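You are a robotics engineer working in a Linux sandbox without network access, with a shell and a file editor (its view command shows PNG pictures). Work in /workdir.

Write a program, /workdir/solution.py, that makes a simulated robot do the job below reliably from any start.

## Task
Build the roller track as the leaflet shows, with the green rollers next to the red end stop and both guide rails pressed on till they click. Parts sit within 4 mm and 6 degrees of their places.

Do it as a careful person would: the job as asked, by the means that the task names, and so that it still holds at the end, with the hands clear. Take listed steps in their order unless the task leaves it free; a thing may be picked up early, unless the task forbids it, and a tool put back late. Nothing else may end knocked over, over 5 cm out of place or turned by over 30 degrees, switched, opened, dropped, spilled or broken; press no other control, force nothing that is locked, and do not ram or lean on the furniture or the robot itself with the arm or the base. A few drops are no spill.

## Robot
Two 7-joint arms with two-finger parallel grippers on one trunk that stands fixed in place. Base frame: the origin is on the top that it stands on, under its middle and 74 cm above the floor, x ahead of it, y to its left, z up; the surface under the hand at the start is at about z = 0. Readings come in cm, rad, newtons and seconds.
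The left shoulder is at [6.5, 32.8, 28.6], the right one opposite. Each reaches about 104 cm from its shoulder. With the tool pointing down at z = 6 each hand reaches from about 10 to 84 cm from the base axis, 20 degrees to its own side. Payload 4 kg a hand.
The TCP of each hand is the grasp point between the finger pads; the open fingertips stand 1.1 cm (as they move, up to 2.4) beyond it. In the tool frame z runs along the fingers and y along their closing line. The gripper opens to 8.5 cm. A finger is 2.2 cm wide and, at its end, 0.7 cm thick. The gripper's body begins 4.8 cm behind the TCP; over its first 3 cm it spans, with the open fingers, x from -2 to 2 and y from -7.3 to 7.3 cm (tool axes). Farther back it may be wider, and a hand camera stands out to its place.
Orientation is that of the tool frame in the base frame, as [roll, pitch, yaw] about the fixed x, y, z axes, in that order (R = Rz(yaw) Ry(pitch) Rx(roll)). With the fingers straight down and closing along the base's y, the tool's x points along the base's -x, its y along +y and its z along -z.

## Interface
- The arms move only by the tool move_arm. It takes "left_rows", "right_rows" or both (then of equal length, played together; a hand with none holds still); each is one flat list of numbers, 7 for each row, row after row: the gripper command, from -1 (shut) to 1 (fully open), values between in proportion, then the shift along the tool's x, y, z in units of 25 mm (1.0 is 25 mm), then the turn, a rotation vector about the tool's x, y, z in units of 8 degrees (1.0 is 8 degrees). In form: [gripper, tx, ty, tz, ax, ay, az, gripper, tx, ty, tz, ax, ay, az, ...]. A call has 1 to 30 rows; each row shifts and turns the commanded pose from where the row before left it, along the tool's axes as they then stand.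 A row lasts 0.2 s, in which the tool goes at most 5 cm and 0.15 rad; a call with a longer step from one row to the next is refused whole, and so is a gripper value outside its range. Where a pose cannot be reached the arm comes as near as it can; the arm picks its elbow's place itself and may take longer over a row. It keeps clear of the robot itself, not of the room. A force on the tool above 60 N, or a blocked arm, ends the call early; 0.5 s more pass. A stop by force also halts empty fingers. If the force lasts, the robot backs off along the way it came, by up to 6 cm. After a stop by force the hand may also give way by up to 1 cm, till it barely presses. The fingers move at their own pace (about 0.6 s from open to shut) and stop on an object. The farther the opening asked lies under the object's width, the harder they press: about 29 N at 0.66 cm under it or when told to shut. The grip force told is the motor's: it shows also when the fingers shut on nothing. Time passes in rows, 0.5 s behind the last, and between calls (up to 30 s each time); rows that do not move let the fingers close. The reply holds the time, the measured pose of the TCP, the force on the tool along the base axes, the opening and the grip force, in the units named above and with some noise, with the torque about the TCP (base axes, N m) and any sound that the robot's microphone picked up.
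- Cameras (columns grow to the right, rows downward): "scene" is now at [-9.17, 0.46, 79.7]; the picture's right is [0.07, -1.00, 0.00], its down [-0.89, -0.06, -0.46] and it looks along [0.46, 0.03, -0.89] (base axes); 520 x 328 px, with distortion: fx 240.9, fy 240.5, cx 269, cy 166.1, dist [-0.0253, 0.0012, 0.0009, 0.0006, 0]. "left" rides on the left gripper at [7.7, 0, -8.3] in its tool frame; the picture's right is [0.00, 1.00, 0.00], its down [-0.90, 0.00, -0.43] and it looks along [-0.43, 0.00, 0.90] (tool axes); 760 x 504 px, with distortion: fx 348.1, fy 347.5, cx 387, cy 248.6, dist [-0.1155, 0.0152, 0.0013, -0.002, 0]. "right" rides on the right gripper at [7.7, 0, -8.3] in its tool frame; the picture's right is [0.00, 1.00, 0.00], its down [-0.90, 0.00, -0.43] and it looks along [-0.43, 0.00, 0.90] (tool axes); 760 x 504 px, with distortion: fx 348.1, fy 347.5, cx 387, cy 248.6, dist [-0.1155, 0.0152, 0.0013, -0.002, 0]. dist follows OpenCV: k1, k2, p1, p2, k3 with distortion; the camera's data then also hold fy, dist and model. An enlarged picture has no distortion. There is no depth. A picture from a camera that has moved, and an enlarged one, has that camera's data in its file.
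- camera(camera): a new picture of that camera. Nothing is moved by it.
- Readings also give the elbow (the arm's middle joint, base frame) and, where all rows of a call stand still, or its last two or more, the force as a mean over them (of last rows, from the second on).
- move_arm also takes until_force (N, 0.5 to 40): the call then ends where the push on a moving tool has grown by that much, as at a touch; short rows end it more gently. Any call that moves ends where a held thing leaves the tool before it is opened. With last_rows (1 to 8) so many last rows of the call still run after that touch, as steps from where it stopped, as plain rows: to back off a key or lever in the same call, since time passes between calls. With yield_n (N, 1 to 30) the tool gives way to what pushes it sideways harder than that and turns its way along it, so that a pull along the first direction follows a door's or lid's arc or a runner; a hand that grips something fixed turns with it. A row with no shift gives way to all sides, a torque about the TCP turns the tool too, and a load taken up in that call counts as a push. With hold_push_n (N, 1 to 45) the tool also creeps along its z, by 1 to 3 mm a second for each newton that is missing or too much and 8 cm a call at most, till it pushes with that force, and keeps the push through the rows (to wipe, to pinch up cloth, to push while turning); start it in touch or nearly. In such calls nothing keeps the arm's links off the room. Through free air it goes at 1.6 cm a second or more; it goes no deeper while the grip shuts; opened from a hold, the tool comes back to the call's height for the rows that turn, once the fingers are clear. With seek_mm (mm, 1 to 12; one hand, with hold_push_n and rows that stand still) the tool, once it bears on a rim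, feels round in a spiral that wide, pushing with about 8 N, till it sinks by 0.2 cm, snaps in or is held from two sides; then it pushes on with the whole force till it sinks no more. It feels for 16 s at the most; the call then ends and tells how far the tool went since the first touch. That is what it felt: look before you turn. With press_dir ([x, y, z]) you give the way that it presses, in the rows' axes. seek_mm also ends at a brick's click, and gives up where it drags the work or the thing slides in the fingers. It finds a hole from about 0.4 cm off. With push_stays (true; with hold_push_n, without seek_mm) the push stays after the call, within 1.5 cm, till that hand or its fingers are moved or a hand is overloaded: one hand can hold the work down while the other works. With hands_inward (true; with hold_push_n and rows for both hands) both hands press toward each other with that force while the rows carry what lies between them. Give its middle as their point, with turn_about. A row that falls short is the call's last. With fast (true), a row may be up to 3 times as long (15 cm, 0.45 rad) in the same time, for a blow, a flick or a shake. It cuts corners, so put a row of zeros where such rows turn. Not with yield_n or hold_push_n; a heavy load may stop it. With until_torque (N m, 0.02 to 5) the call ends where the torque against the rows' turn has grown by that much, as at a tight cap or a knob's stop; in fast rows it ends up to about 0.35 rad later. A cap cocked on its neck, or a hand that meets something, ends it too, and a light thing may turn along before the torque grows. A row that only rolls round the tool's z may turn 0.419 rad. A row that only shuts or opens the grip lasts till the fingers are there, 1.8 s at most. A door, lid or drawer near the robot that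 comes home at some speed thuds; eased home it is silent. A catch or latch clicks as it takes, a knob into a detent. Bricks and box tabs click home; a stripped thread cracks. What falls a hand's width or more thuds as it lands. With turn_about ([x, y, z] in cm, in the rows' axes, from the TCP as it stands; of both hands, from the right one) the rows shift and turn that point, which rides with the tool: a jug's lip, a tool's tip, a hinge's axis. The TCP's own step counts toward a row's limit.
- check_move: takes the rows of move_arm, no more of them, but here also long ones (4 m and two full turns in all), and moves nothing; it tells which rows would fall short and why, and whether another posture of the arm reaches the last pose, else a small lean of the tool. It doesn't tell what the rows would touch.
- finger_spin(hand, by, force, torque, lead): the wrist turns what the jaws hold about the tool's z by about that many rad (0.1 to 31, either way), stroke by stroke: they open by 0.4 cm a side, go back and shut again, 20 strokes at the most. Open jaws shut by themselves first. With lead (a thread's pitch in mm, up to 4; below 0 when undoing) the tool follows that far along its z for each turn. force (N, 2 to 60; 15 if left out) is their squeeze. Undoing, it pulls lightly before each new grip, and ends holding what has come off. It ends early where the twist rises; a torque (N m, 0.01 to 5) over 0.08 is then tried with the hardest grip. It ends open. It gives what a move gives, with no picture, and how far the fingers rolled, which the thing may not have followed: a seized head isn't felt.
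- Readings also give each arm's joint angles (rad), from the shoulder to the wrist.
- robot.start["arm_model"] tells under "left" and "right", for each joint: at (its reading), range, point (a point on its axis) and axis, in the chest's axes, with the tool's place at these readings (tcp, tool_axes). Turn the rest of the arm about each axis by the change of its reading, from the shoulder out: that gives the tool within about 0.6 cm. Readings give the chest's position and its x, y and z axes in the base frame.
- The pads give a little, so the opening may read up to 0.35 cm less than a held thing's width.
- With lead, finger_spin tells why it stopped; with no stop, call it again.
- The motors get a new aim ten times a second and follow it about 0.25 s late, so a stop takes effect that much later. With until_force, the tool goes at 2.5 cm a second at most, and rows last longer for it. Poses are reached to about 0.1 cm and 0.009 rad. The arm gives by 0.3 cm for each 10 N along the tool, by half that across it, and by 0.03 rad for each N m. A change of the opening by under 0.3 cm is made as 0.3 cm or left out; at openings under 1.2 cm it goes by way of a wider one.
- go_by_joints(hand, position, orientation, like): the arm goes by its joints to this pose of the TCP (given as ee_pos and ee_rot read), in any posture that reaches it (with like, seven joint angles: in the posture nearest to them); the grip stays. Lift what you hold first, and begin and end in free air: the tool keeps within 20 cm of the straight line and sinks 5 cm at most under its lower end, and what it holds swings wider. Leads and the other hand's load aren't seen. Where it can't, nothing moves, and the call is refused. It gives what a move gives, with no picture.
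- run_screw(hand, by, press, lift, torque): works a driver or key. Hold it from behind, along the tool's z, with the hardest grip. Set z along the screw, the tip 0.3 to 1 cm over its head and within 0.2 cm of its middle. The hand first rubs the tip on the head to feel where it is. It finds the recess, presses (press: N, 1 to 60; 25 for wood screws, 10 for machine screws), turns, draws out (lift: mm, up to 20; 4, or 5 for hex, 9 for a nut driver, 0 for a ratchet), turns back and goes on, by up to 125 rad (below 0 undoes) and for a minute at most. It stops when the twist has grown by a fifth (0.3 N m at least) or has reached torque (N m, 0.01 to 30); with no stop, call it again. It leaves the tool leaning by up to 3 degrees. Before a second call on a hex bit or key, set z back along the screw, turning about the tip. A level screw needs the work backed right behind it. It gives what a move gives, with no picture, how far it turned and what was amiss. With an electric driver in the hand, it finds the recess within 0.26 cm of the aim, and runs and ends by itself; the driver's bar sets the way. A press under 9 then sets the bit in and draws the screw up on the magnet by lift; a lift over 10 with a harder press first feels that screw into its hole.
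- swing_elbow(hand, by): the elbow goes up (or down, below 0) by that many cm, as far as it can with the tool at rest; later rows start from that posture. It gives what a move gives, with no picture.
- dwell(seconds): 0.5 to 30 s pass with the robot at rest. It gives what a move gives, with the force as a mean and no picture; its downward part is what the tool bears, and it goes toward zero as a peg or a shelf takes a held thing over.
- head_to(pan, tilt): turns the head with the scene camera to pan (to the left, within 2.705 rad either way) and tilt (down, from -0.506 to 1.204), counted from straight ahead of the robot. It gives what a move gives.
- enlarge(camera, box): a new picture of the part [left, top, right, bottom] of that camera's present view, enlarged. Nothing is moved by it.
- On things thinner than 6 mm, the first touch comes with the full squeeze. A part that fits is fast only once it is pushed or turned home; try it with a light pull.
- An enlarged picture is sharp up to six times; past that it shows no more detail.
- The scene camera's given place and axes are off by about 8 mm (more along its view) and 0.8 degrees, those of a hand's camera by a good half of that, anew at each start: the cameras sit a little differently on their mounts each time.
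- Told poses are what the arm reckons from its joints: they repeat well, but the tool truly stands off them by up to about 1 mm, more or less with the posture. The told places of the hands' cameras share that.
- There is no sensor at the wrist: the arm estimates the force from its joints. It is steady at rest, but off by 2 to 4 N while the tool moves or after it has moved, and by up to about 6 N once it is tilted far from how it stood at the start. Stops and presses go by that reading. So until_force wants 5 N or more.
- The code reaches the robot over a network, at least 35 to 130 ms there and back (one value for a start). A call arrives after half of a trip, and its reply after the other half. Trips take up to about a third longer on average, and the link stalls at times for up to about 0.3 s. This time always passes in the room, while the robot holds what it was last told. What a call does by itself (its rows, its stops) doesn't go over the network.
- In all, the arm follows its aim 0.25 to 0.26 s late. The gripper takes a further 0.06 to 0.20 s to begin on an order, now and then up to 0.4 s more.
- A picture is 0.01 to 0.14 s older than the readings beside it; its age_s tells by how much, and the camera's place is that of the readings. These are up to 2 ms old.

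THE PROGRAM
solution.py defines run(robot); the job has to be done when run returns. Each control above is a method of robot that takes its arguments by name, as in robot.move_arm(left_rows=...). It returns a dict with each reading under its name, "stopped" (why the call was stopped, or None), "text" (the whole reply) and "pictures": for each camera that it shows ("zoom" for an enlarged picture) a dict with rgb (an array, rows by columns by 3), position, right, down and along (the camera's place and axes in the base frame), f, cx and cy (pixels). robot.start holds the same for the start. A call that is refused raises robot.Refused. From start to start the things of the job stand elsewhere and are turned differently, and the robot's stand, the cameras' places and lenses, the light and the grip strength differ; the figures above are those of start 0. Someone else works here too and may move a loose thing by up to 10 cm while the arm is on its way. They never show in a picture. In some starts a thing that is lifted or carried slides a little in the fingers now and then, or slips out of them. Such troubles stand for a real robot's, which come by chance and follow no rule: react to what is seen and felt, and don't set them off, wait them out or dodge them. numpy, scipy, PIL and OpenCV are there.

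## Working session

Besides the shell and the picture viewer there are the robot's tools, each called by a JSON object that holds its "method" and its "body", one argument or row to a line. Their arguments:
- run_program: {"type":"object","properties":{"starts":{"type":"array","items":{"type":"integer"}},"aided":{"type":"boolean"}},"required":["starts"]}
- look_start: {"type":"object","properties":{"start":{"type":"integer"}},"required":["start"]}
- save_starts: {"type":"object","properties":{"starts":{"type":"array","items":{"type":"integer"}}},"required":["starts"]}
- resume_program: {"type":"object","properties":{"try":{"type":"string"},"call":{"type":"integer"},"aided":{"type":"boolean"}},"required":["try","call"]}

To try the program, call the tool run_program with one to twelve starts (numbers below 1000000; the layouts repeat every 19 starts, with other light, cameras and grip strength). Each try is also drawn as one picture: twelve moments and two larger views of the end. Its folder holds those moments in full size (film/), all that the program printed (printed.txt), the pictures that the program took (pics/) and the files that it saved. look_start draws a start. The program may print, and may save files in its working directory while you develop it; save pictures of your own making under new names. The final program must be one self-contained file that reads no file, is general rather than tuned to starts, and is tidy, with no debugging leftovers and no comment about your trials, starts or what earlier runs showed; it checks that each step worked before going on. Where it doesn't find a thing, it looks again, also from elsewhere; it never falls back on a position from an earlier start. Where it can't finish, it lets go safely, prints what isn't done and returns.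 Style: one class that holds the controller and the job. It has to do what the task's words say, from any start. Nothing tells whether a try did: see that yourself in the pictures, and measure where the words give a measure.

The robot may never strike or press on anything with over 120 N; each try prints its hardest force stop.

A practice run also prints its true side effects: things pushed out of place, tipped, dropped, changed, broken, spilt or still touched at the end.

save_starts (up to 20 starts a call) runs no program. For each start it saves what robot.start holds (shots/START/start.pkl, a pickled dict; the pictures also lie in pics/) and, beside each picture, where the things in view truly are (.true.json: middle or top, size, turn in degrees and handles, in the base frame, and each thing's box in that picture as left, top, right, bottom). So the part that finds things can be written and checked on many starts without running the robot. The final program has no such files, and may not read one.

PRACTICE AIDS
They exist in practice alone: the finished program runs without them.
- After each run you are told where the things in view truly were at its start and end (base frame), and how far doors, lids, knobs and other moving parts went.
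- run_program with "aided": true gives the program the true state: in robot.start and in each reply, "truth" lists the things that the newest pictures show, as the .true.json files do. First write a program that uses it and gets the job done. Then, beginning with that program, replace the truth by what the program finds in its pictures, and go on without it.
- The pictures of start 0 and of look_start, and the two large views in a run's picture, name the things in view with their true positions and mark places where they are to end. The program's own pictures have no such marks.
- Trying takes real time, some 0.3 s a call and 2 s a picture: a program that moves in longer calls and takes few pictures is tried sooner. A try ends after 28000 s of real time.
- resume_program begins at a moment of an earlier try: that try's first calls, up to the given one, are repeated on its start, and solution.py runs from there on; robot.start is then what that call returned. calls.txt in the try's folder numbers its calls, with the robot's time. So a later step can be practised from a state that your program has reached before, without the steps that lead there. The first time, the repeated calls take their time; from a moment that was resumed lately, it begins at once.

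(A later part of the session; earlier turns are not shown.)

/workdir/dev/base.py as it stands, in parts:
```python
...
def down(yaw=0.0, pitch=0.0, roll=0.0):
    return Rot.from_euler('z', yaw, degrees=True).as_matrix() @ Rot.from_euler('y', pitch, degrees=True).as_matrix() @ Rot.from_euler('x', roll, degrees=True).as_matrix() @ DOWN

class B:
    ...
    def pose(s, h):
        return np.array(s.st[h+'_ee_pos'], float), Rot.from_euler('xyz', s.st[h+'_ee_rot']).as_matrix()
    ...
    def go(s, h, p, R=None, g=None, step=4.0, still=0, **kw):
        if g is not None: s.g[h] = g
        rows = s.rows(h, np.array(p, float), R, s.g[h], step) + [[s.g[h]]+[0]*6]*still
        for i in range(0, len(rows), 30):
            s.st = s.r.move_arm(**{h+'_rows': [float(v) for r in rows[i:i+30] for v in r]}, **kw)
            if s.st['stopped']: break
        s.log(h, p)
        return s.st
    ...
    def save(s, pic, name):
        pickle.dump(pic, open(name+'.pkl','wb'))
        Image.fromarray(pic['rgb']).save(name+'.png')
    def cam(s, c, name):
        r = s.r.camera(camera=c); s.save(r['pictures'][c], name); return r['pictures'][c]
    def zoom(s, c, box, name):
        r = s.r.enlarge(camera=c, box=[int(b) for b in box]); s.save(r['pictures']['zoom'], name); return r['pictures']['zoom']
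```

```bash
cd /workdir; ls runs/002_start0 runs/002_start0/*/; cat runs/002_start0/calls.txt | cut -c1-150
```

```text
runs/002_start0:
calls.txt
film
film.png
frame.pkl
frame.png
l1.pkl
l1.png
l2.pkl
l2.png
l3.pkl
l3.png
l4.pkl
l4.png
l5.pkl
l5.png
l6.pkl
l6.png
leaf.pkl
leaf.png
leafa.pkl
leafa.png
leafb.pkl
leafb.png
leafc.pkl
leafc.png
leafd.pkl
leafd.png
pics
printed.txt
r1.pkl
r1.png
r2.pkl
r2.png
solution.py

runs/002_start0/film/:
00_0s.png
01_0s.png
02_5s.png
03_5s.png
04_5s.png
05_11s.png
06_11s.png
07_17s.png
08_17s.png
09_17s.png
10_19s.png
11_19s.png

runs/002_start0/pics/:
000_left.json
000_left.png
000_right.json
000_right.png
000_scene.json
000_scene.png
002_zoom.json
002_zoom.png
003_zoom.json
003_zoom.png
004_zoom.json
004_zoom.png
005_zoom.json
005_zoom.png
006_zoom.json
006_zoom.png
007_zoom.json
007_zoom.png
010_left.json
010_left.png
012_left.json
012_left.png
014_left.json
014_left.png
017_left.json
017_left.png
019_left.json
019_left.png
021_left.json
021_left.png
024_right.json
024_right.png
026_right.json
026_right.png
1 2.2 s move_arm
2 2.3 s enlarge
3 2.5 s enlarge
4 2.8 s enlarge
5 3.0 s enlarge
6 3.2 s enlarge
7 3.4 s enlarge
8 5.3 s move_arm
9 5.4 s camera
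10 7.5 s move_arm
11 7.7 s camera
12 9.4 s move_arm
13 9.5 s camera
14 11.1 s move_arm
15 11.2 s camera
16 12.8 s move_arm
17 12.9 s camera
18 15.1 s move_arm
19 15.2 s camera
20 17.2 s move_arm
21 17.3 s camera
22 19.0 s move_arm
23 19.1 s camera
```

View /workdir/runs/002_start0/leaf.png

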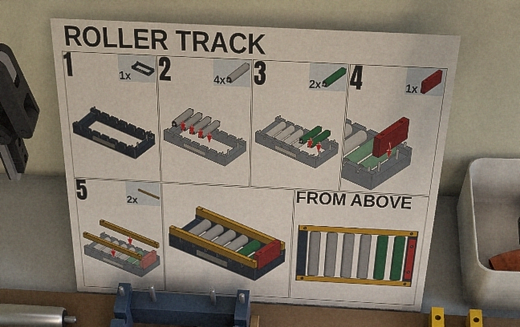

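View /workdir/runs/002_start0/frame.png

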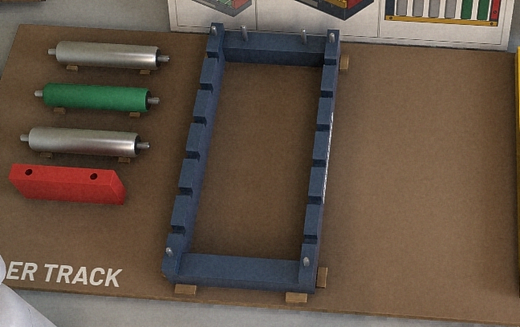

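View /workdir/runs/002_start0/l2.png

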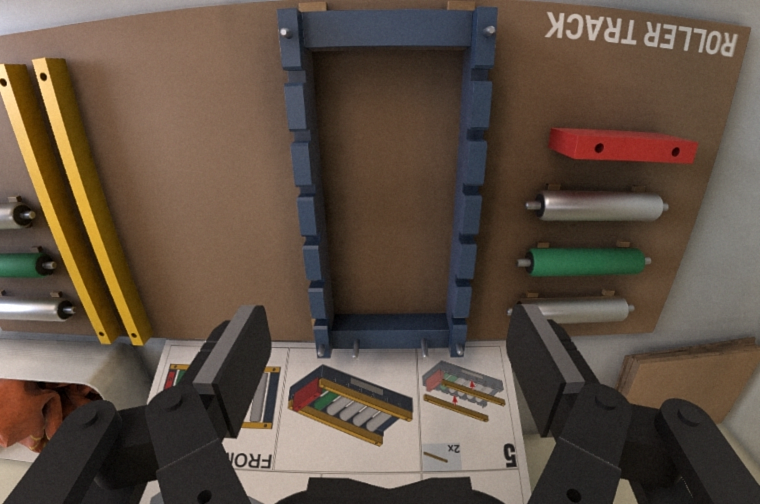

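View /workdir/runs/002_start0/l3.png

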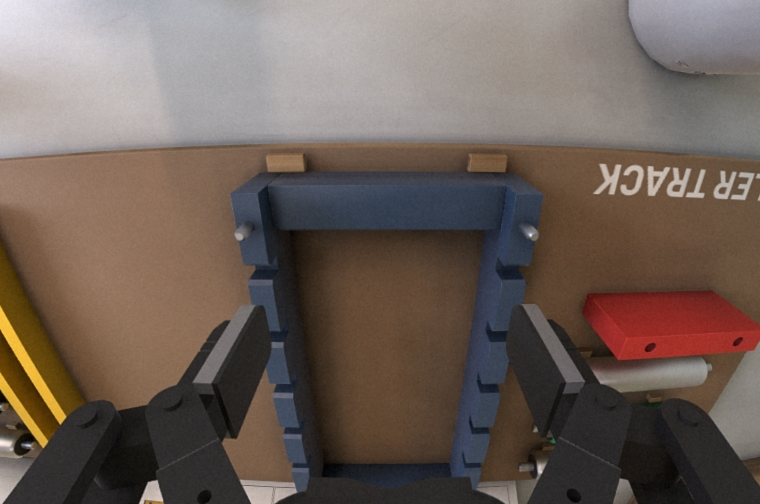

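View /workdir/runs/002_start0/l5.png

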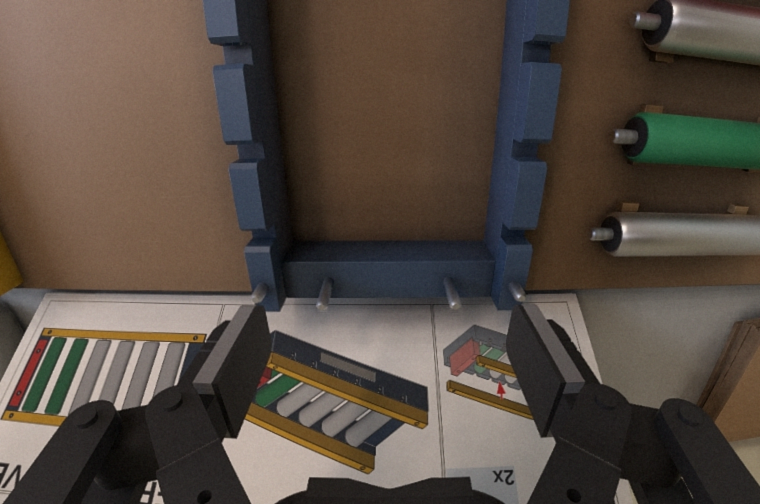

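View /workdir/runs/002_start0/l6.png

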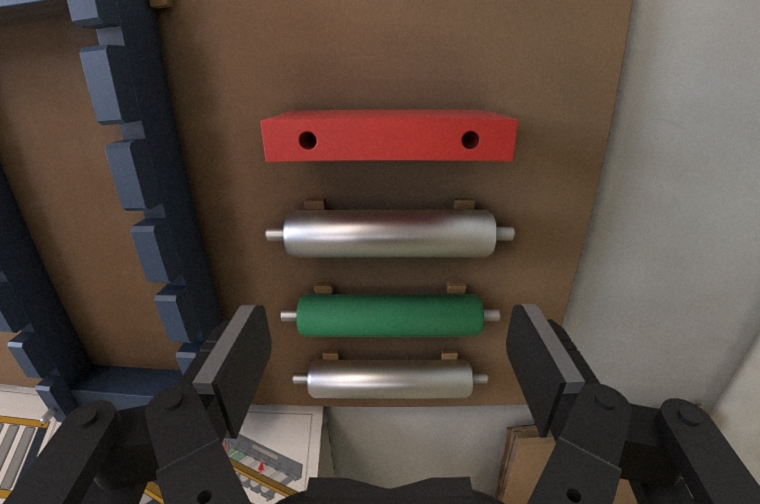

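View /workdir/runs/002_start0/r2.png

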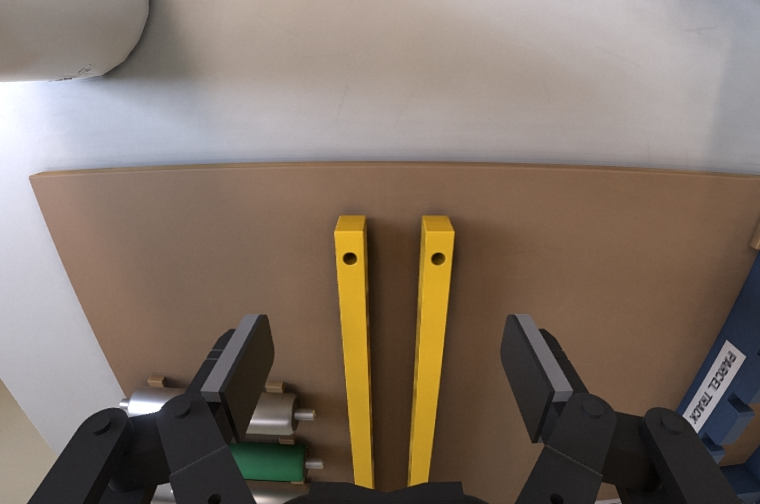

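View /workdir/runs/002_start0/l1.png

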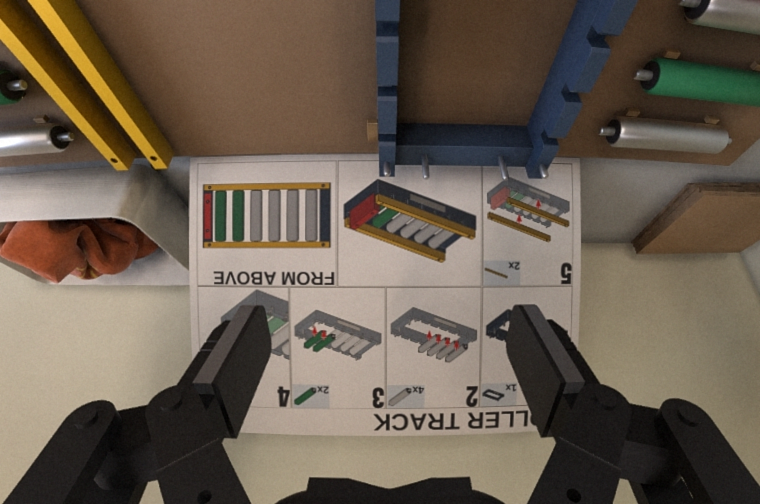

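View /workdir/runs/002_start0/film.png

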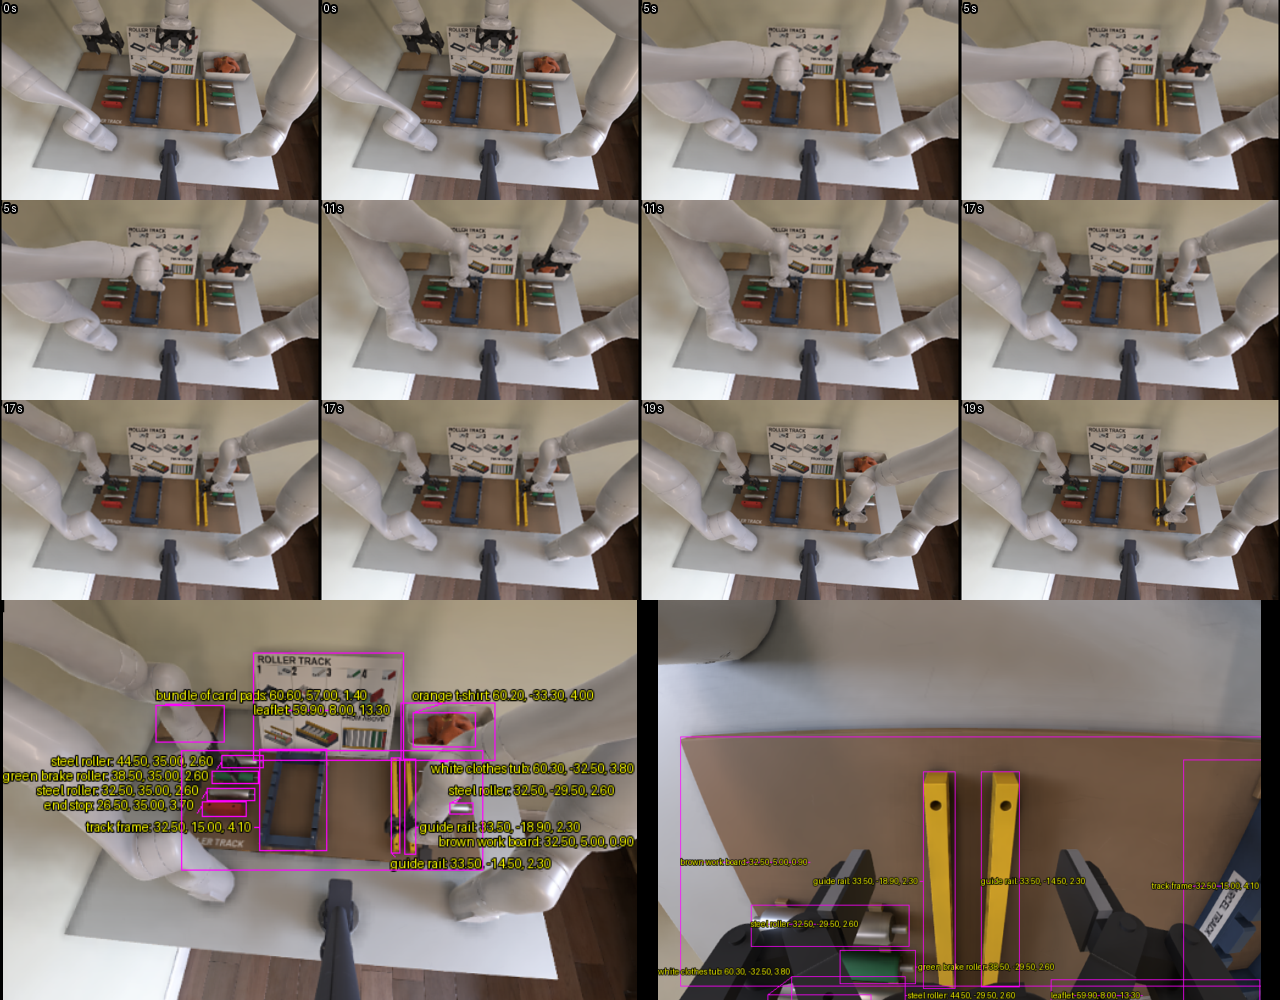

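```bash
cd /workdir && cat >> dev/base.py <<'EOF'
    def zoom_at(s, c, P, half, name):
        p, R = s.pose(c)
        C = p + R @ np.array([7.7,0,-8.3])
        d = np.array(P,float) - C
        x = d @ (R @ [0,1,0]); y = d @ (R @ [-0.903,0,-0.43]); z = d @ (R @ [-0.43,0,0.903])
        x/=z; y/=z; r2=x*x+y*y; k=1-0.1155*r2+0.0152*r2*r2
        u=387+348*x*k; v=248.6+348*y*k
        hw=half; hh=half*504/760
        u=np.clip(u,hw,760-hw); v=np.clip(v,hh,504-hh)
        return s.zoom(c,[u-hw,v-hh,u+hw,v+hh],name)
EOF
cat dev/base.py > solution.py; cat >> solution.py <<'EOF'

def run(robot):
    b = B(robot)
    b.go('left', [30,40,25], down())
    b.go('right', [33,0,25], down())
    r = b.go('right', [33,0,25], down(90)); print(r['text'])
    r = b.go('right', [40,2,9], down(90,-40)); print(r['text'])
    b.cam('right','s1')
    b.zoom_at('right',[46,9,5],110,'s1a')
    b.zoom_at('right',[39,8,4],110,'s1b')
    r = b.go('right', [24,2,9], down(90,-40))
    b.cam('right','s2')
    b.zoom_at('right',[20,8,5],110,'s2a')
    b.go('right', [33,0,22], down(90))
    b.go('right', [25,-17,10], down())
    b.cam('right','r1')
    b.zoom_at('right',[19.5,-16.7,3.4],110,'r1a')
    b.go('right', [30,-17,25], down())
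    b.go('left', [50,15,18], down())
    b.cam('left','l1')
    b.zoom_at('left',[46,15,5],160,'l1a')
    b.zoom_at('left',[38,22,5],110,'l1b')
    b.go('left', [34,35,13], down())
    b.cam('left','l2')
    b.zoom_at('left',[26.5,38,6],110,'l2a')
    b.zoom_at('left',[32.5,40,2.6],110,'l2b')
    b.go('left', [34,35,25], down())
    r=b.go('left', [34,35,25], down(90)); print(r['text'])
    r=b.go('left', [34,35,25], down(0)); print(r['text'])
    r=b.go('left', [34,35,25], down(-90)); print(r['text'])
    b.cam('left','l3')
EOF
```

```text
(no output)
```

{"method": "run_program", "body": {
  "starts": [0],
  "aided": true
}}

```text
start 0: the program ran to its end; ended at 40 s after 28 calls; force stops 0; side effects: none; picture: runs/003_start0/film.png
truly, at the start (base frame, cm): steel roller middle [32.5, 35.0, 2.6], turned 0.0 degrees; steel roller middle [44.5, 35.0, 2.6], turned 0.0 degrees; steel roller middle [32.5, -29.5, 2.6], turned 0.0 degrees; steel roller middle [44.5, -29.5, 2.6], turned 0.0 degrees; green brake roller middle [38.5, 35.0, 2.6], turned 0.0 degrees; green brake roller middle [38.5, -29.5, 2.6], turned 0.0 degrees; end stop middle [26.5, 35.0, 3.7], turned 0.0 degrees; guide rail middle [33.5, -14.5, 2.3], turned 0.0 degrees; guide rail middle [33.5, -18.9, 2.3], turned 0.0 degrees; track frame middle [32.5, 15.0, 4.1], turned 0.0 degrees; leaflet middle [59.9, 8.0, 13.3], turned -90.0 degrees; brown work board middle [32.5, 5.0, 0.9], turned -90.0 degrees
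truly, at the end (base frame, cm): steel roller middle [32.5, 35.0, 2.6], turned 0.0 degrees; steel roller middle [44.5, 35.0, 2.6], turned 0.0 degrees; steel roller middle [32.5, -29.5, 2.6], turned 0.0 degrees; steel roller middle [44.5, -29.5, 2.6], turned 0.0 degrees; green brake roller middle [38.5, 35.0, 2.6], turned 0.0 degrees; green brake roller middle [38.5, -29.5, 2.6], turned 0.0 degrees; end stop middle [26.5, 35.0, 3.7], turned 0.0 degrees; guide rail middle [33.5, -14.5, 2.3], turned 0.0 degrees; guide rail middle [33.5, -18.9, 2.3], turned 0.0 degrees; track frame middle [32.5, 15.0, 4.1], turned 0.0 degrees; brown work board middle [32.5, 5.0, 0.9], turned -90.0 degrees; leaflet middle [59.9, 8.0, 13.3], turned -90.0 degrees; orange t-shirt middle [60.2, -33.3, 4.0], its own corners (two of the hem, then the upper outer ends) [[55.8, -34.0, 0.6], [60.3, -34.0, 0.5], [65.8, -40.9, 0.5], [58.6, -22.3, 0.5]], the middle of its top edge [64.8, -31.6, 0.6], 19% lying open; white clothes tub middle [60.3, -32.5, 3.8], turned -89.0 degrees; bundle of card pads middle [60.6, 57.0, 1.4], turned -87.0 degrees
-4.538]
chest position: [-0.01, -0.01, 28.57]
chest axes: [[1.0, 0.0, 0.0], [0.0, 1.0, 0.0], [0.0, 0.0, 1.0]]
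head pan, tilt: [0.066, 1.093]
hardest press of base, trunk or arm so far: 70 N
stops so far: 1
left t 36.6 aim [34 35 25] at [34.03, 34.97, 24.95] [-3.141, -0.004, -3.137] F [-0.2, -0.5, 0.2] M [0.02, -0.24, -0.02] open 8.52 0.2 None [] []
time: 36.6
left_ee_pos: [34.03, 34.97, 24.95]
left_ee_rot: [-3.141, -0.004, -3.137]
left_contact_force: [-0.2, -0.5, 0.2]
left_moment: [0.02, -0.24, -0.02]
left_opening: 8.52
left_grip_force: 0.2
left_joint angles: [1.836, -0.702, 1.227, 2.075, 0.661, 1.393, 2.295]
left_elbow: [13.9, 58.51, 61.1]
right_ee_pos: [29.98, -17.07, 24.99]
right_ee_rot: [3.136, 0.003, -3.138]
right_contact_force: [3.4, -0.3, 1.1]
right_moment: [-0.06, 0.56, 0.04]
right_opening: 8.52
right_grip_force: 0.0
right_joint angles: [-0.569, 0.67, -1.806, 2.011, 0.668, 1.361, 1.688]
right_elbow: [26.89, -47.9, 61.92]
left joints allow a turn about the tool's z of: [1.396, -6.283]
chest position: [-0.01, -0.01, 28.57]
chest axes: [[1.0, 0.0, 0.0], [0.0, 1.0, 0.0001], [0.0, -0.0001, 1.0]]
head pan, tilt: [0.066, 1.093]
hardest press of base, trunk or arm so far: 70 N
stops so far: 1
left t 40.0 aim [34 35 25] at [33.97, 33.8, 25.17] [3.138, -0.002, 2.049] F [0.4, 0.3, 0.1] M [-0.12, 0.05, -0.06] open 8.52 0.0 stopped in row 11 (left hand): the arm was blocked (upper arm on something outside); the commanded pose is now the measured one [] []
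time: 40.0
left_ee_pos: [33.97, 33.8, 25.17]
left_ee_rot: [3.138, -0.002, 2.049]
left_contact_force: [0.4, 0.3, 0.1]
left_moment: [-0.12, 0.05, -0.06]
left_opening: 8.52
left_grip_force: 0.0
left_joint angles: [2.086, -1.004, 1.019, 2.073, 0.815, 1.703, 3.0]
left_elbow: [24.1, 63.22, 51.59]
right_ee_pos: [29.97, -17.07, 24.99]
right_ee_rot: [3.136, 0.003, -3.138]
right_contact_force: [2.9, -0.2, 1.3]
right_moment: [-0.08, 0.5, 0.04]
right_opening: 8.52
right_grip_force: 0.1
right_joint angles: [-0.569, 0.67, -1.806, 2.011, 0.668, 1.361, 1.688]
right_elbow: [26.89, -47.9, 61.92]
left joints allow a turn about the tool's z of: [0.349, -6.283]
the left upper arm leant on something, up to 41 N
chest position: [-0.01, -0.01, 28.57]
chest axes: [[1.0, 0.0, 0.0], [0.0, 1.0, 0.0], [0.0, 0.0, 1.0]]
head pan, tilt: [0.066, 1.093]
hardest press of base, trunk or arm so far: 70 N
stops so far: 2
stopped in row 11 (left hand): the arm was blocked (upper arm on something outside); the commanded pose is now the measured one
```

```bash
cd /workdir; grep -E "^(left|right) t|joint angles|elbow|allow|leant|stopped" runs/003_start0/printed.txt | cut -c1-330
```

```text
left t 2.6 aim [30 40 25] at [30.47, 38.86, 25.83] [3.133, -0.002, 3.135] F [1.2, 0.4, 0.0] M [-0.23, 0.09, 0.02] open 8.52 0.0 stopped in row 5 (left hand): the arm was blocked (upper arm on something outside); the commanded pose is now the measured one [] []
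right t 4.1 aim [33  0 25] at [32.91, 0.01, 24.99] [-3.141, 0.002, 3.14] F [-0.1, -1.5, 1.6] M [0.17, 0.05, -0.17] open 8.52 0.0 None [] []
right t 7.6 aim [33  0 25] at [33.1, 0.01, 25.03] [-3.14, 0.009, -1.569] F [3.2, -0.6, 2.1] M [-0.09, 0.5, 0.01] open 8.52 0.1 None [] []
left_joint angles: [1.681, -0.801, 1.049, 2.122, 0.677, 1.517, 2.302]
left_elbow: [10.1, 62.51, 58.3]
right_joint angles: [0.087, 0.815, -1.511, 1.62, 0.819, 1.485, 3.06]
right_elbow: [36.1, -31.5, 57.9]
right joints allow a turn about the tool's z of: [6.283, -0.349]
right t 9.4 aim [40  2  9] at [39.95, 2.02, 8.98] [3.133, 0.692, -1.573] F [1.9, -2.3, -1.1] M [0.12, 0.1, 0.32] open 8.52 0.2 None [] []
left_joint angles: [1.679, -0.801, 1.049, 2.122, 0.677, 1.517, 2.302]
left_elbow: [10.12, 62.61, 58.32]
right_joint angles: [-0.363, 1.417, -1.529, 2.075, 1.567, 0.775, 2.958]
right_elbow: [44.41, -48.79, 35.59]
right joints allow a turn about the tool's z of: [6.283, 0.0]
right t 12.2 aim [24  2  9] at [23.95, 1.94, 8.93] [-3.136, 0.702, -1.571] F [0.6, -1.0, 1.1] M [-0.22, 0.12, 0.24] open 8.52 0.1 None [] []
right t 15.0 aim [33  0 22] at [33.04, 0.03, 22.02] [3.137, 0.005, -1.571] F [0.9, 0.4, -0.5] M [-0.2, 0.25, 0.08] open 8.52 0.0 None [] []
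right t 18.2 aim [ 25 -17  10] at [25.1, -17.07, 10.1] [-3.131, 0.003, 3.14] F [0.8, -0.1, 1.4] M [-0.28, 0.13, 0.0] open 8.52 0.0 None [] []
right t 20.3 aim [ 30 -17  25] at [29.96, -16.97, 24.94] [3.136, 0.003, -3.138] F [2.5, 0.1, 1.3] M [-0.26, 0.31, 0.05] open 8.52 0.0 None [] []
left t 23.3 aim [50 15 18] at [49.9, 14.98, 17.95] [3.14, 0.0, 3.136] F [-0.5, -0.9, 0.2] M [-0.07, -0.13, -0.14] open 8.52 0.0 None [] []
left t 27.0 aim [34 35 13] at [33.97, 34.88, 13.03] [3.138, 0.0, -3.138] F [0.3, 0.5, -0.8] M [-0.34, 0.0, 0.14] open 8.52 0.0 None [] []
left t 29.2 aim [34 35 25] at [34.07, 35.03, 25.0] [-3.135, 0.002, 3.141] F [-0.2, -0.7, -0.5] M [-0.05, 0.07, -0.03] open 8.52 0.2 None [] []
left t 33.2 aim [34 35 25] at [33.9, 35.02, 24.94] [-3.14, 0.007, -1.571] F [0.1, 0.4, 0.1] M [-0.15, 0.02, -0.08] open 8.52 0.1 None [] []
left_joint angles: [1.515, -0.236, 1.393, 2.084, 0.267, 1.114, 1.323]
left_elbow: [6.62, 42.3, 69.58]
right_joint angles: [-0.569, 0.67, -1.806, 2.011, 0.668, 1.361, 1.688]
right_elbow: [26.89, -47.9, 61.92]
left joints allow a turn about the tool's z of: [2.967, -4.538]
left t 36.6 aim [34 35 25] at [34.03, 34.97, 24.95] [-3.141, -0.004, -3.137] F [-0.2, -0.5, 0.2] M [0.02, -0.24, -0.02] open 8.52 0.2 None [] []
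left_joint angles: [1.836, -0.702, 1.227, 2.075, 0.661, 1.393, 2.295]
left_elbow: [13.9, 58.51, 61.1]
right_joint angles: [-0.569, 0.67, -1.806, 2.011, 0.668, 1.361, 1.688]
right_elbow: [26.89, -47.9, 61.92]
left joints allow a turn about the tool's z of: [1.396, -6.283]
left t 40.0 aim [34 35 25] at [33.97, 33.8, 25.17] [3.138, -0.002, 2.049] F [0.4, 0.3, 0.1] M [-0.12, 0.05, -0.06] open 8.52 0.0 stopped in row 11 (left hand): the arm was blocked (upper arm on something outside); the commanded pose is now the measured one [] []
left_joint angles: [2.086, -1.004, 1.019, 2.073, 0.815, 1.703, 3.0]
left_elbow: [24.1, 63.22, 51.59]
right_joint angles: [-0.569, 0.67, -1.806, 2.011, 0.668, 1.361, 1.688]
right_elbow: [26.89, -47.9, 61.92]
left joints allow a turn about the tool's z of: [0.349, -6.283]
the left upper arm leant on something, up to 41 N
stopped in row 11 (left hand): the arm was blocked (upper arm on something outside); the commanded pose is now the measured one
```

View /workdir/runs/003_start0/film.png

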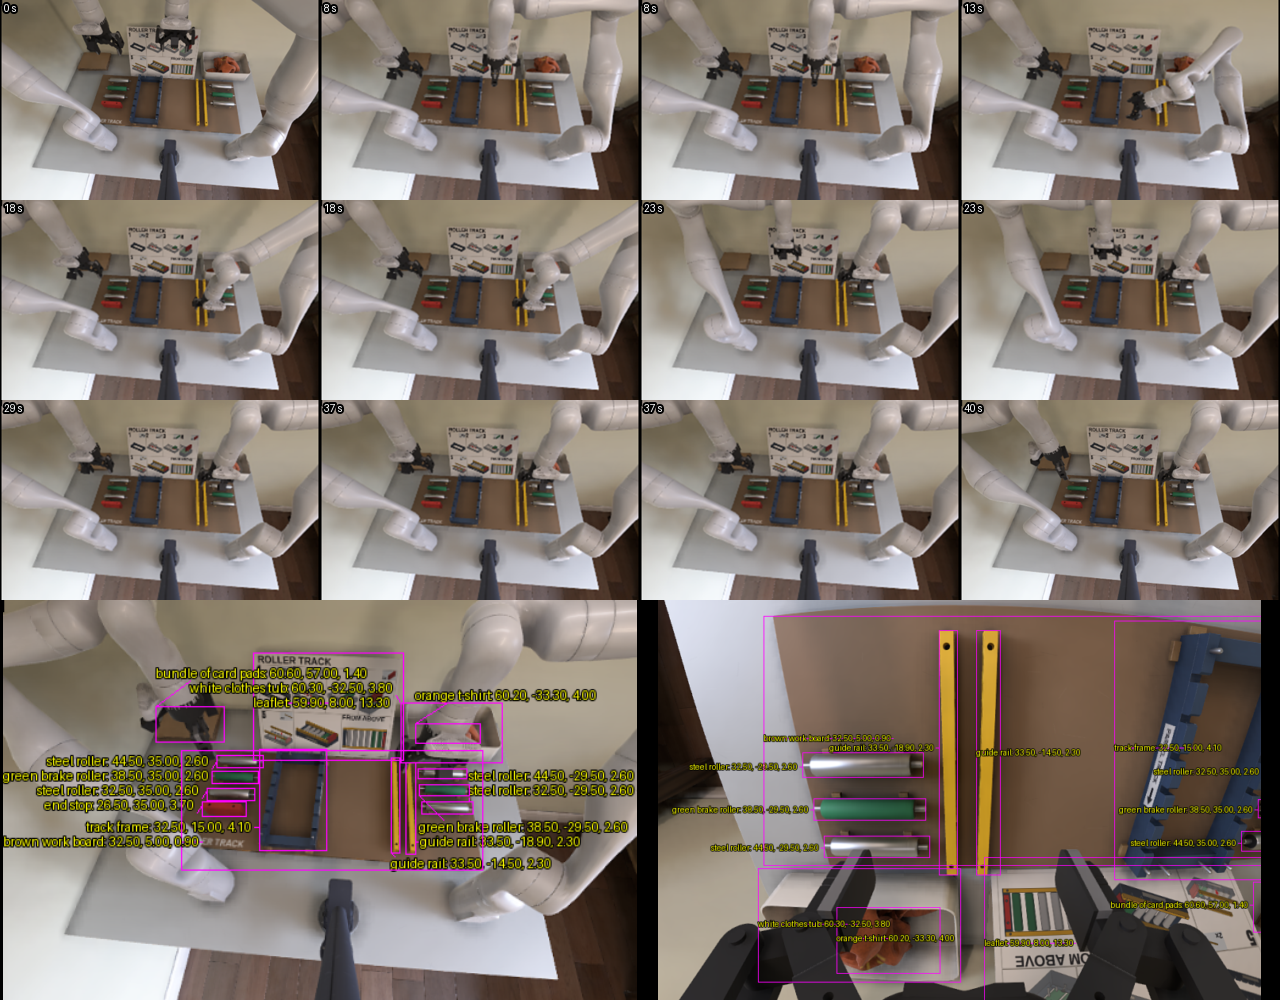

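```bash
cd /workdir; cat > dev/mont.py <<'EOF'
import sys
from PIL import Image
def mont(files, out, cols=2, scale=1.0):
    ims=[Image.open(f).convert('RGB') for f in files]
    if scale!=1: ims=[i.resize((int(i.width*scale),int(i.height*scale)),Image.LANCZOS) for i in ims]
    W=max(i.width for i in ims);H=max(i.height for i in ims)
    m=Image.new('RGB',(W*cols,H*((len(ims)+cols-1)//cols)))
    for j,i in enumerate(ims): m.paste(i,((j%cols)*W,(j//cols)*H))
    m.save(out)
if __name__=='__main__':
    mont(sys.argv[4:],sys.argv[1],int(sys.argv[2]),float(sys.argv[3]))
EOF
cd runs/003_start0; python3 ../../dev/mont.py /tmp/a.png 2 1 s1.png s1a.png s1b.png s2a.png;  python3 ../../dev/mont.py /tmp/b.png 2 1 r1a.png l1a.png l2a.png l2b.png; cat pics/*zoom.json | head -c 900
```

```text
{"position": [39.91, -9.29, 10.44], "right": [-1.0, -0.0003, 0.006], "down": [0.0054, 0.422, 0.9066], "along": [-0.0028, 0.9066, -0.422], "f": 1131.7, "cx": 766.2, "cy": 81.2, "age_s": 0.115}{"position": [39.92, -9.29, 10.44], "right": [-1.0, -0.0004, 0.0056], "down": [0.005, 0.4223, 0.9065], "along": [-0.0027, 0.9065, -0.4223], "f": 1172.3, "cx": 319.1, "cy": 164.0, "age_s": 0.117}{"position": [23.91, -9.27, 10.31], "right": [-1.0, 0.003, -0.0015], "down": [-0.0001, 0.4126, 0.9109], "along": [0.0034, 0.9109, -0.4126], "f": 1149.2, "cx": 113.2, "cy": 99.5, "age_s": 0.099}{"position": [17.37, -16.99, 18.38], "right": [-0.0011, 0.9999, -0.0105], "down": [0.9014, 0.0055, 0.4328], "along": [0.4328, -0.009, -0.9014], "f": 1125.0, "cx": 343.7, "cy": 623.2, "age_s": 0.118}{"position": [42.23, 14.96, 26.21], "right": [0.0056, 1.0, 0.0022], "down": [0.9027, -0.006, 0.4301], "along": [0.4301, -0.0
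```

View /tmp/a.png

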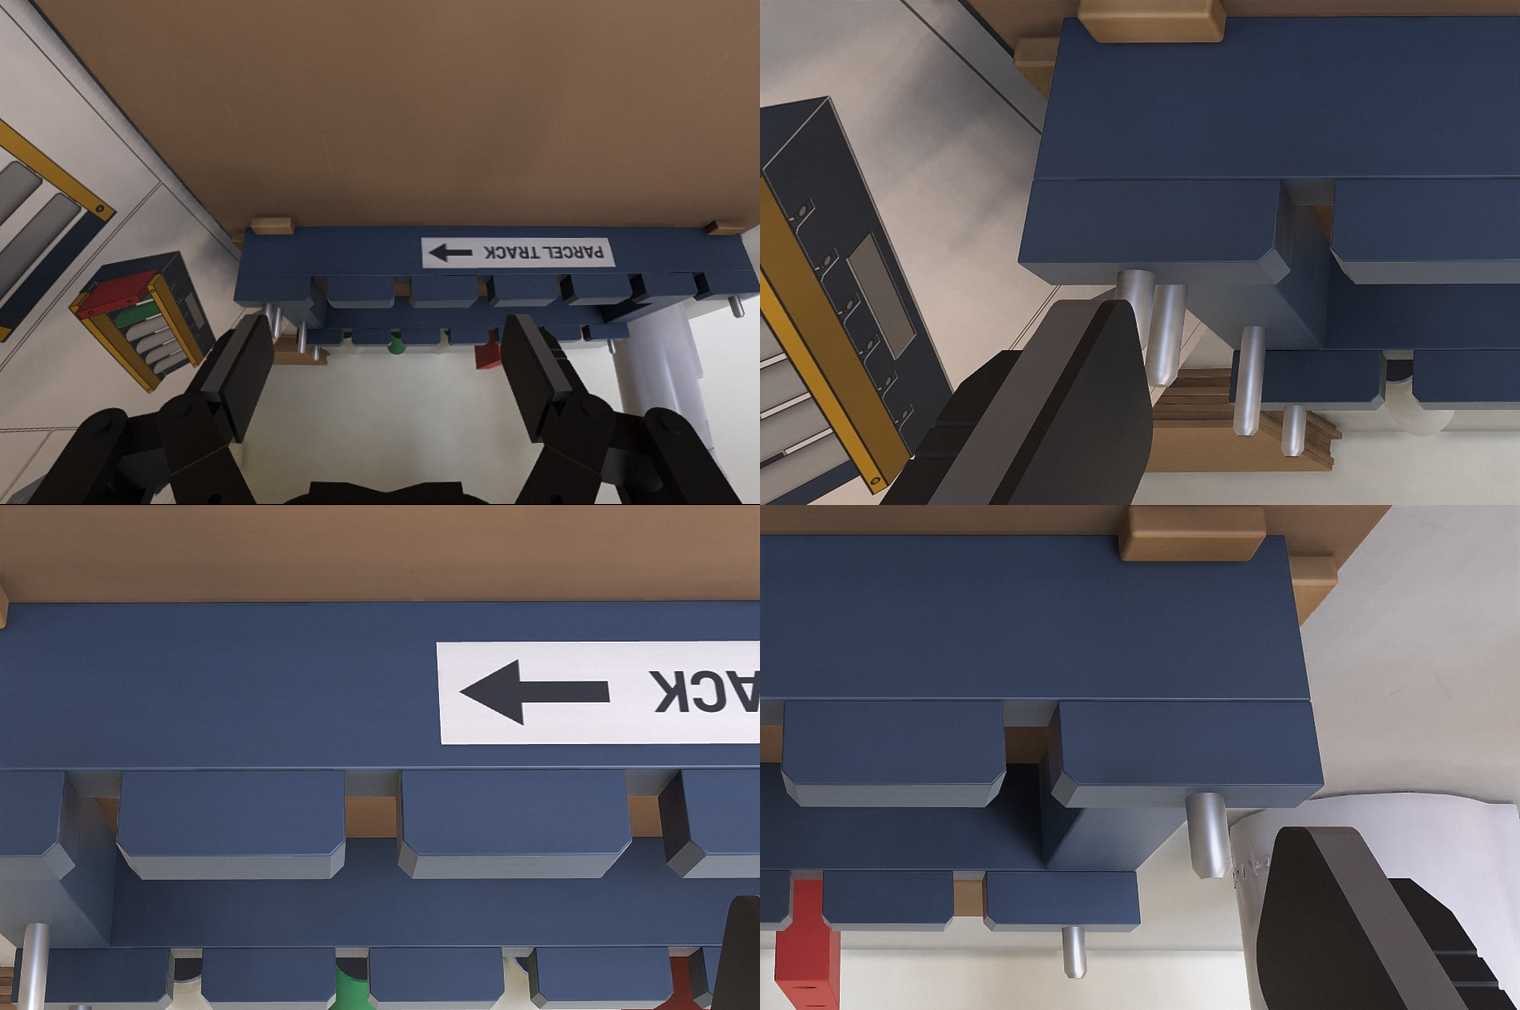

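View /tmp/b.png

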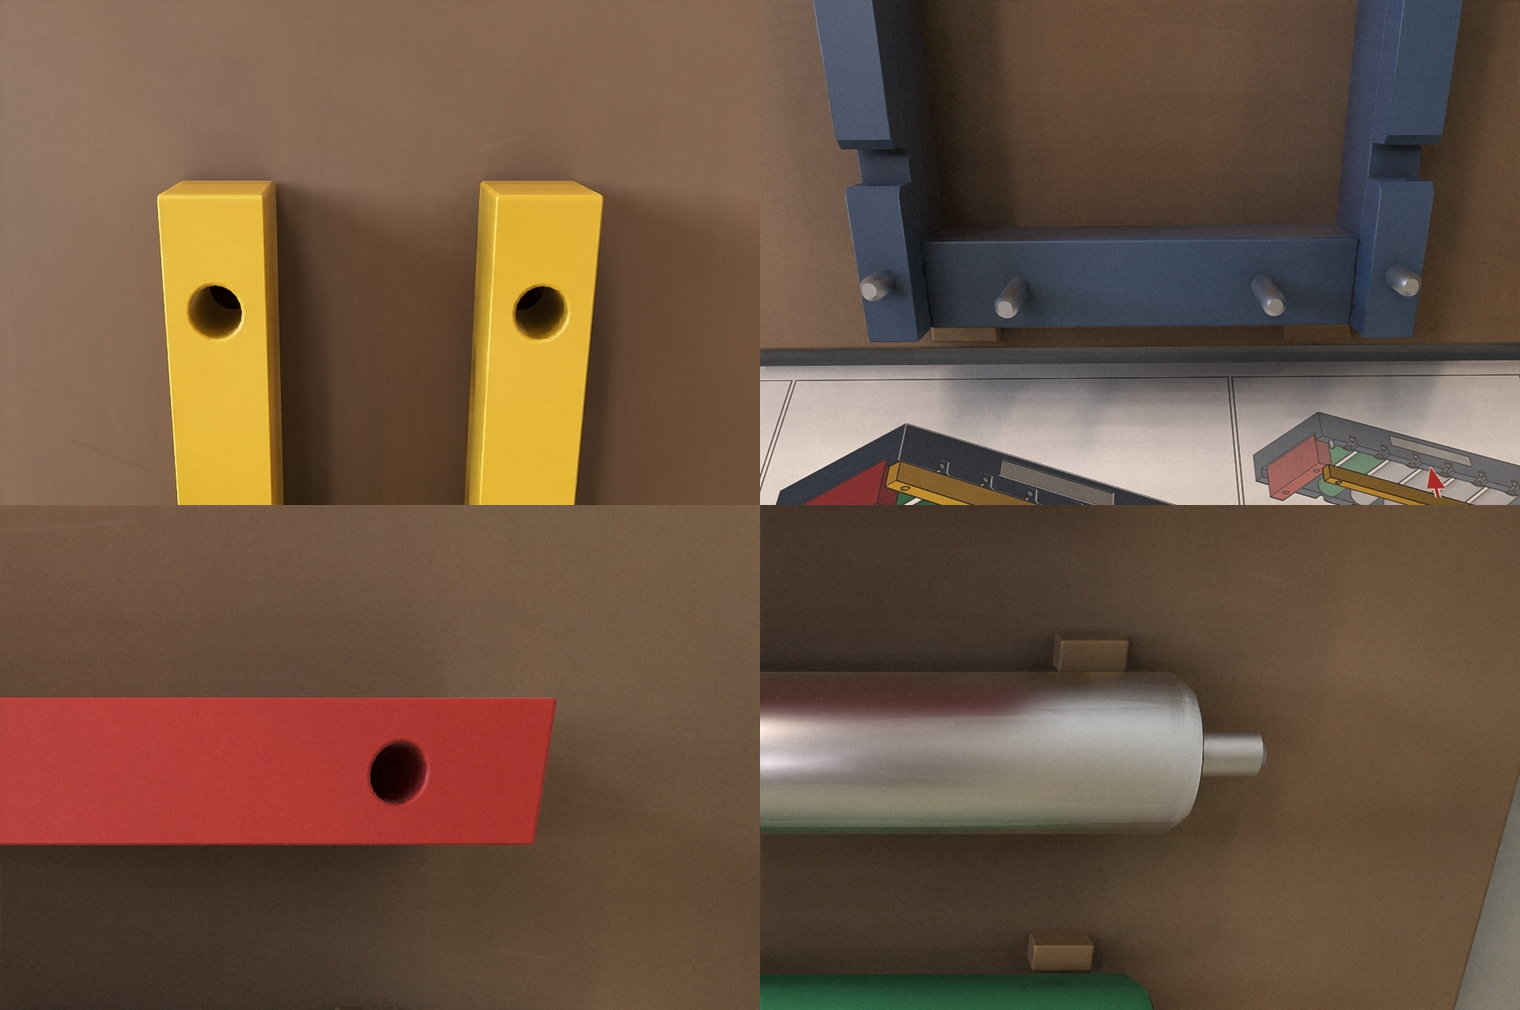

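```bash
cd /workdir; cat > dev/geo.py <<'EOF'
import numpy as np, pickle, cv2
def load(p): return pickle.load(open(p,'rb'))
def ray(pic,u,v):
    f=pic['f']; fy=pic.get('fy',f)
    K=np.array([[f,0,pic['cx']],[0,fy,pic['cy']],[0,0,1]])
    d=np.array(pic.get('dist',np.zeros(5)),float)
    x,y=cv2.undistortPoints(np.array([[[u,v]]],float),K,d)[0,0]
    return pic['right']*x+pic['down']*y+pic['along']
def hit(pic,u,v,ax,val):
    d=ray(pic,u,v); C=pic['position']; return np.round(C+d*(val-C[ax])/d[ax],2)
EOF
cd dev; python3 -c "
from geo import *
R='../runs/003_start0/'
p=load(R+'s1b.pkl'); print({k:v for k,v in p.items() if k!='rgb'})
for q in [(300,601),(300,768),(345,769),(402,769),(346,838),(398,838),(332,853),(412,853),(64,772),(121,772),(625,768),(680,768)]: print(q,hit(p,q[0],q[1]-505,1,7.4))
p=load(R+'s1a.pkl'); print()
for q in [(1065,18),(1033,180),(1018,262),(1280,180),(1335,180),(1272,247),(1258,260)]: print(q,hit(p,q[0]-760,q[1],1,7.4))
for q in [(1118,272),(1152,272)]: print(q,hit(p,q[0]-760,q[1],1,8.1))
for q in [(1153,288),(1186,288),(1160,386)]: print(q,hit(p,q[0]-760,q[1],1,11.5))
p=load(R+'s2a.pkl'); print()
for q in [(1284,537),(1310,700),(1323,785),(1003,701),(1060,703),(785,701)]: print(q,hit(p,q[0]-760,q[1]-505,1,7.4))
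for q in [(1186,797),(1224,797),(1213,877),(1200,877),(1225,877),(1230,862)]: print(q,hit(p,q[0]-760,q[1]-505,1,8.1))
p=load(R+'l1a.pkl'); print()
for q in [(846,188),(899,188),(868,341),(922,341),(836,140),(890,140),(1378,184),(1434,184),(1362,337),(1414,337)]: print(q,hit(p,q[0]-760,q[1],2,5.3))
for q in [(871,290),(1006,306),(1274,304),(1409,287)]: print(q,hit(p,q[0]-760,q[1],2,6.8))
for q in [(926,241),(1356,238),(932,327)]: print(q,hit(p,q[0]-760,q[1],2,4.1))
p=load(R+'r1a.pkl'); print()
for q in [(158,194),(263,194),(214,311),(187,311),(242,311),(496,194),(603,194),(542,311)]: print(q,hit(p,q[0],q[1],2,3.4))
p=load(R+'l2a.pkl'); print()
for q in [(556,699),(535,844),(398,772),(370,772),(427,772)]: print(q,hit(p,q[0],q[1]-505,2,6.2))
p=load(R+'l2b.pkl'); print()
for q in [(1000,672),(1000,835),(1235,733),(1235,776),(1264,755),(1203,755),(1175,672),(1175,828)]: print(q,hit(p,q[0]-760,q[1]-505,2,2.55))
"
```

```text
{'position': array([39.92, -9.29, 10.44]), 'right': array([-1.0e+00, -4.0e-04,  5.6e-03]), 'down': array([0.005 , 0.4223, 0.9065]), 'along': array([-0.0027,  0.9065, -0.4223]), 'f': 1172.3, 'cx': 319.1, 'cy': 164.0, 'age_s': 0.117}
(300, 601) [40.17  7.4   1.45]
(300, 768) [40.17  7.4   4.31]
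(345, 769) [39.49  7.4   4.33]
(402, 769) [38.63  7.4   4.34]
(346, 838) [39.49  7.4   5.41]
(398, 838) [38.72  7.4   5.42]
(332, 853) [39.7   7.4   5.64]
(412, 853) [38.53  7.4   5.64]
(64, 772) [43.73  7.4   4.36]
(121, 772) [42.87  7.4   4.36]
(625, 768) [35.26  7.4   4.34]
(680, 768) [34.43  7.4   4.34]

(1065, 18) [47.55  7.4   1.46]
(1033, 180) [47.58  7.4   4.33]
(1018, 262) [47.57  7.4   5.65]
(1280, 180) [43.72  7.4   4.35]
(1335, 180) [42.86  7.4   4.36]
(1272, 247) [43.75  7.4   5.43]
(1258, 260) [43.94  7.4   5.64]
(1118, 272) [46.29  8.1   5.61]
(1152, 272) [45.76  8.1   5.62]
(1153, 288) [46.84 11.5   4.98]
(1186, 288) [46.22 11.5   4.98]
(1160, 386) [46.48 11.5   6.78]

(1284, 537) [17.26  7.4   1.55]
(1310, 700) [17.27  7.4   4.37]
(1323, 785) [17.29  7.4   5.7 ]
(1003, 701) [21.98  7.4   4.38]
(1060, 703) [21.11  7.4   4.42]
(785, 701) [25.32  7.4   4.38]
(1186, 797) [19.15  8.1   5.7 ]
(1224, 797) [18.56  8.1   5.7 ]
(1213, 877) [18.88  8.1   6.92]
(1200, 877) [19.08  8.1   6.92]
(1225, 877) [18.7   8.1   6.92]
(1230, 862) [18.6  8.1  6.7]

(846, 188) [43.9   7.46  5.3 ]
(899, 188) [43.91  8.82  5.3 ]
(868, 341) [47.9   7.39  5.3 ]
(922, 341) [47.91  8.9   5.3 ]
(836, 140) [42.78  7.41  5.3 ]
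(890, 140) [42.79  8.75  5.3 ]
(1378, 184) [43.89 21.07  5.3 ]
(1434, 184) [43.89 22.51  5.3 ]
(1362, 337) [47.87 21.14  5.3 ]
(1414, 337) [47.88 22.58  5.3 ]
(871, 290) [46.19  8.22  6.8 ]
(1006, 306) [46.61 11.57  6.8 ]
(1274, 304) [46.6  18.36  6.8 ]
(1409, 287) [46.19 21.72  6.8 ]
(926, 241) [45.39  9.02  4.1 ]
(1356, 238) [45.38 20.99  4.1 ]
(932, 327) [47.82  8.89  4.1 ]

(158, 194) [ 18.62 -19.47   3.4 ]
(263, 194) [ 18.62 -18.15   3.4 ]
(214, 311) [ 20.05 -18.84   3.4 ]
(187, 311) [ 20.05 -19.19   3.4 ]
(242, 311) [ 20.05 -18.47   3.4 ]
(496, 194) [ 18.61 -15.25   3.4 ]
(603, 194) [ 18.61 -13.92   3.4 ]
(542, 311) [ 20.04 -14.56   3.4 ]

(556, 699) [25.62 40.32  6.2 ]
(535, 844) [27.35 40.34  6.2 ]
(398, 772) [26.47 38.39  6.2 ]
(370, 772) [26.47 38.02  6.2 ]
(427, 772) [26.47 38.77  6.2 ]

(1000, 672) [30.94 37.7   2.55]
(1000, 835) [33.85 37.9   2.55]
(1235, 733) [31.98 41.78  2.55]
(1235, 776) [32.74 41.9   2.55]
(1264, 755) [32.36 42.34  2.55]
(1203, 755) [32.37 41.29  2.55]
(1175, 672) [30.93 40.61  2.55]
(1175, 828) [33.71 40.98  2.55]
```

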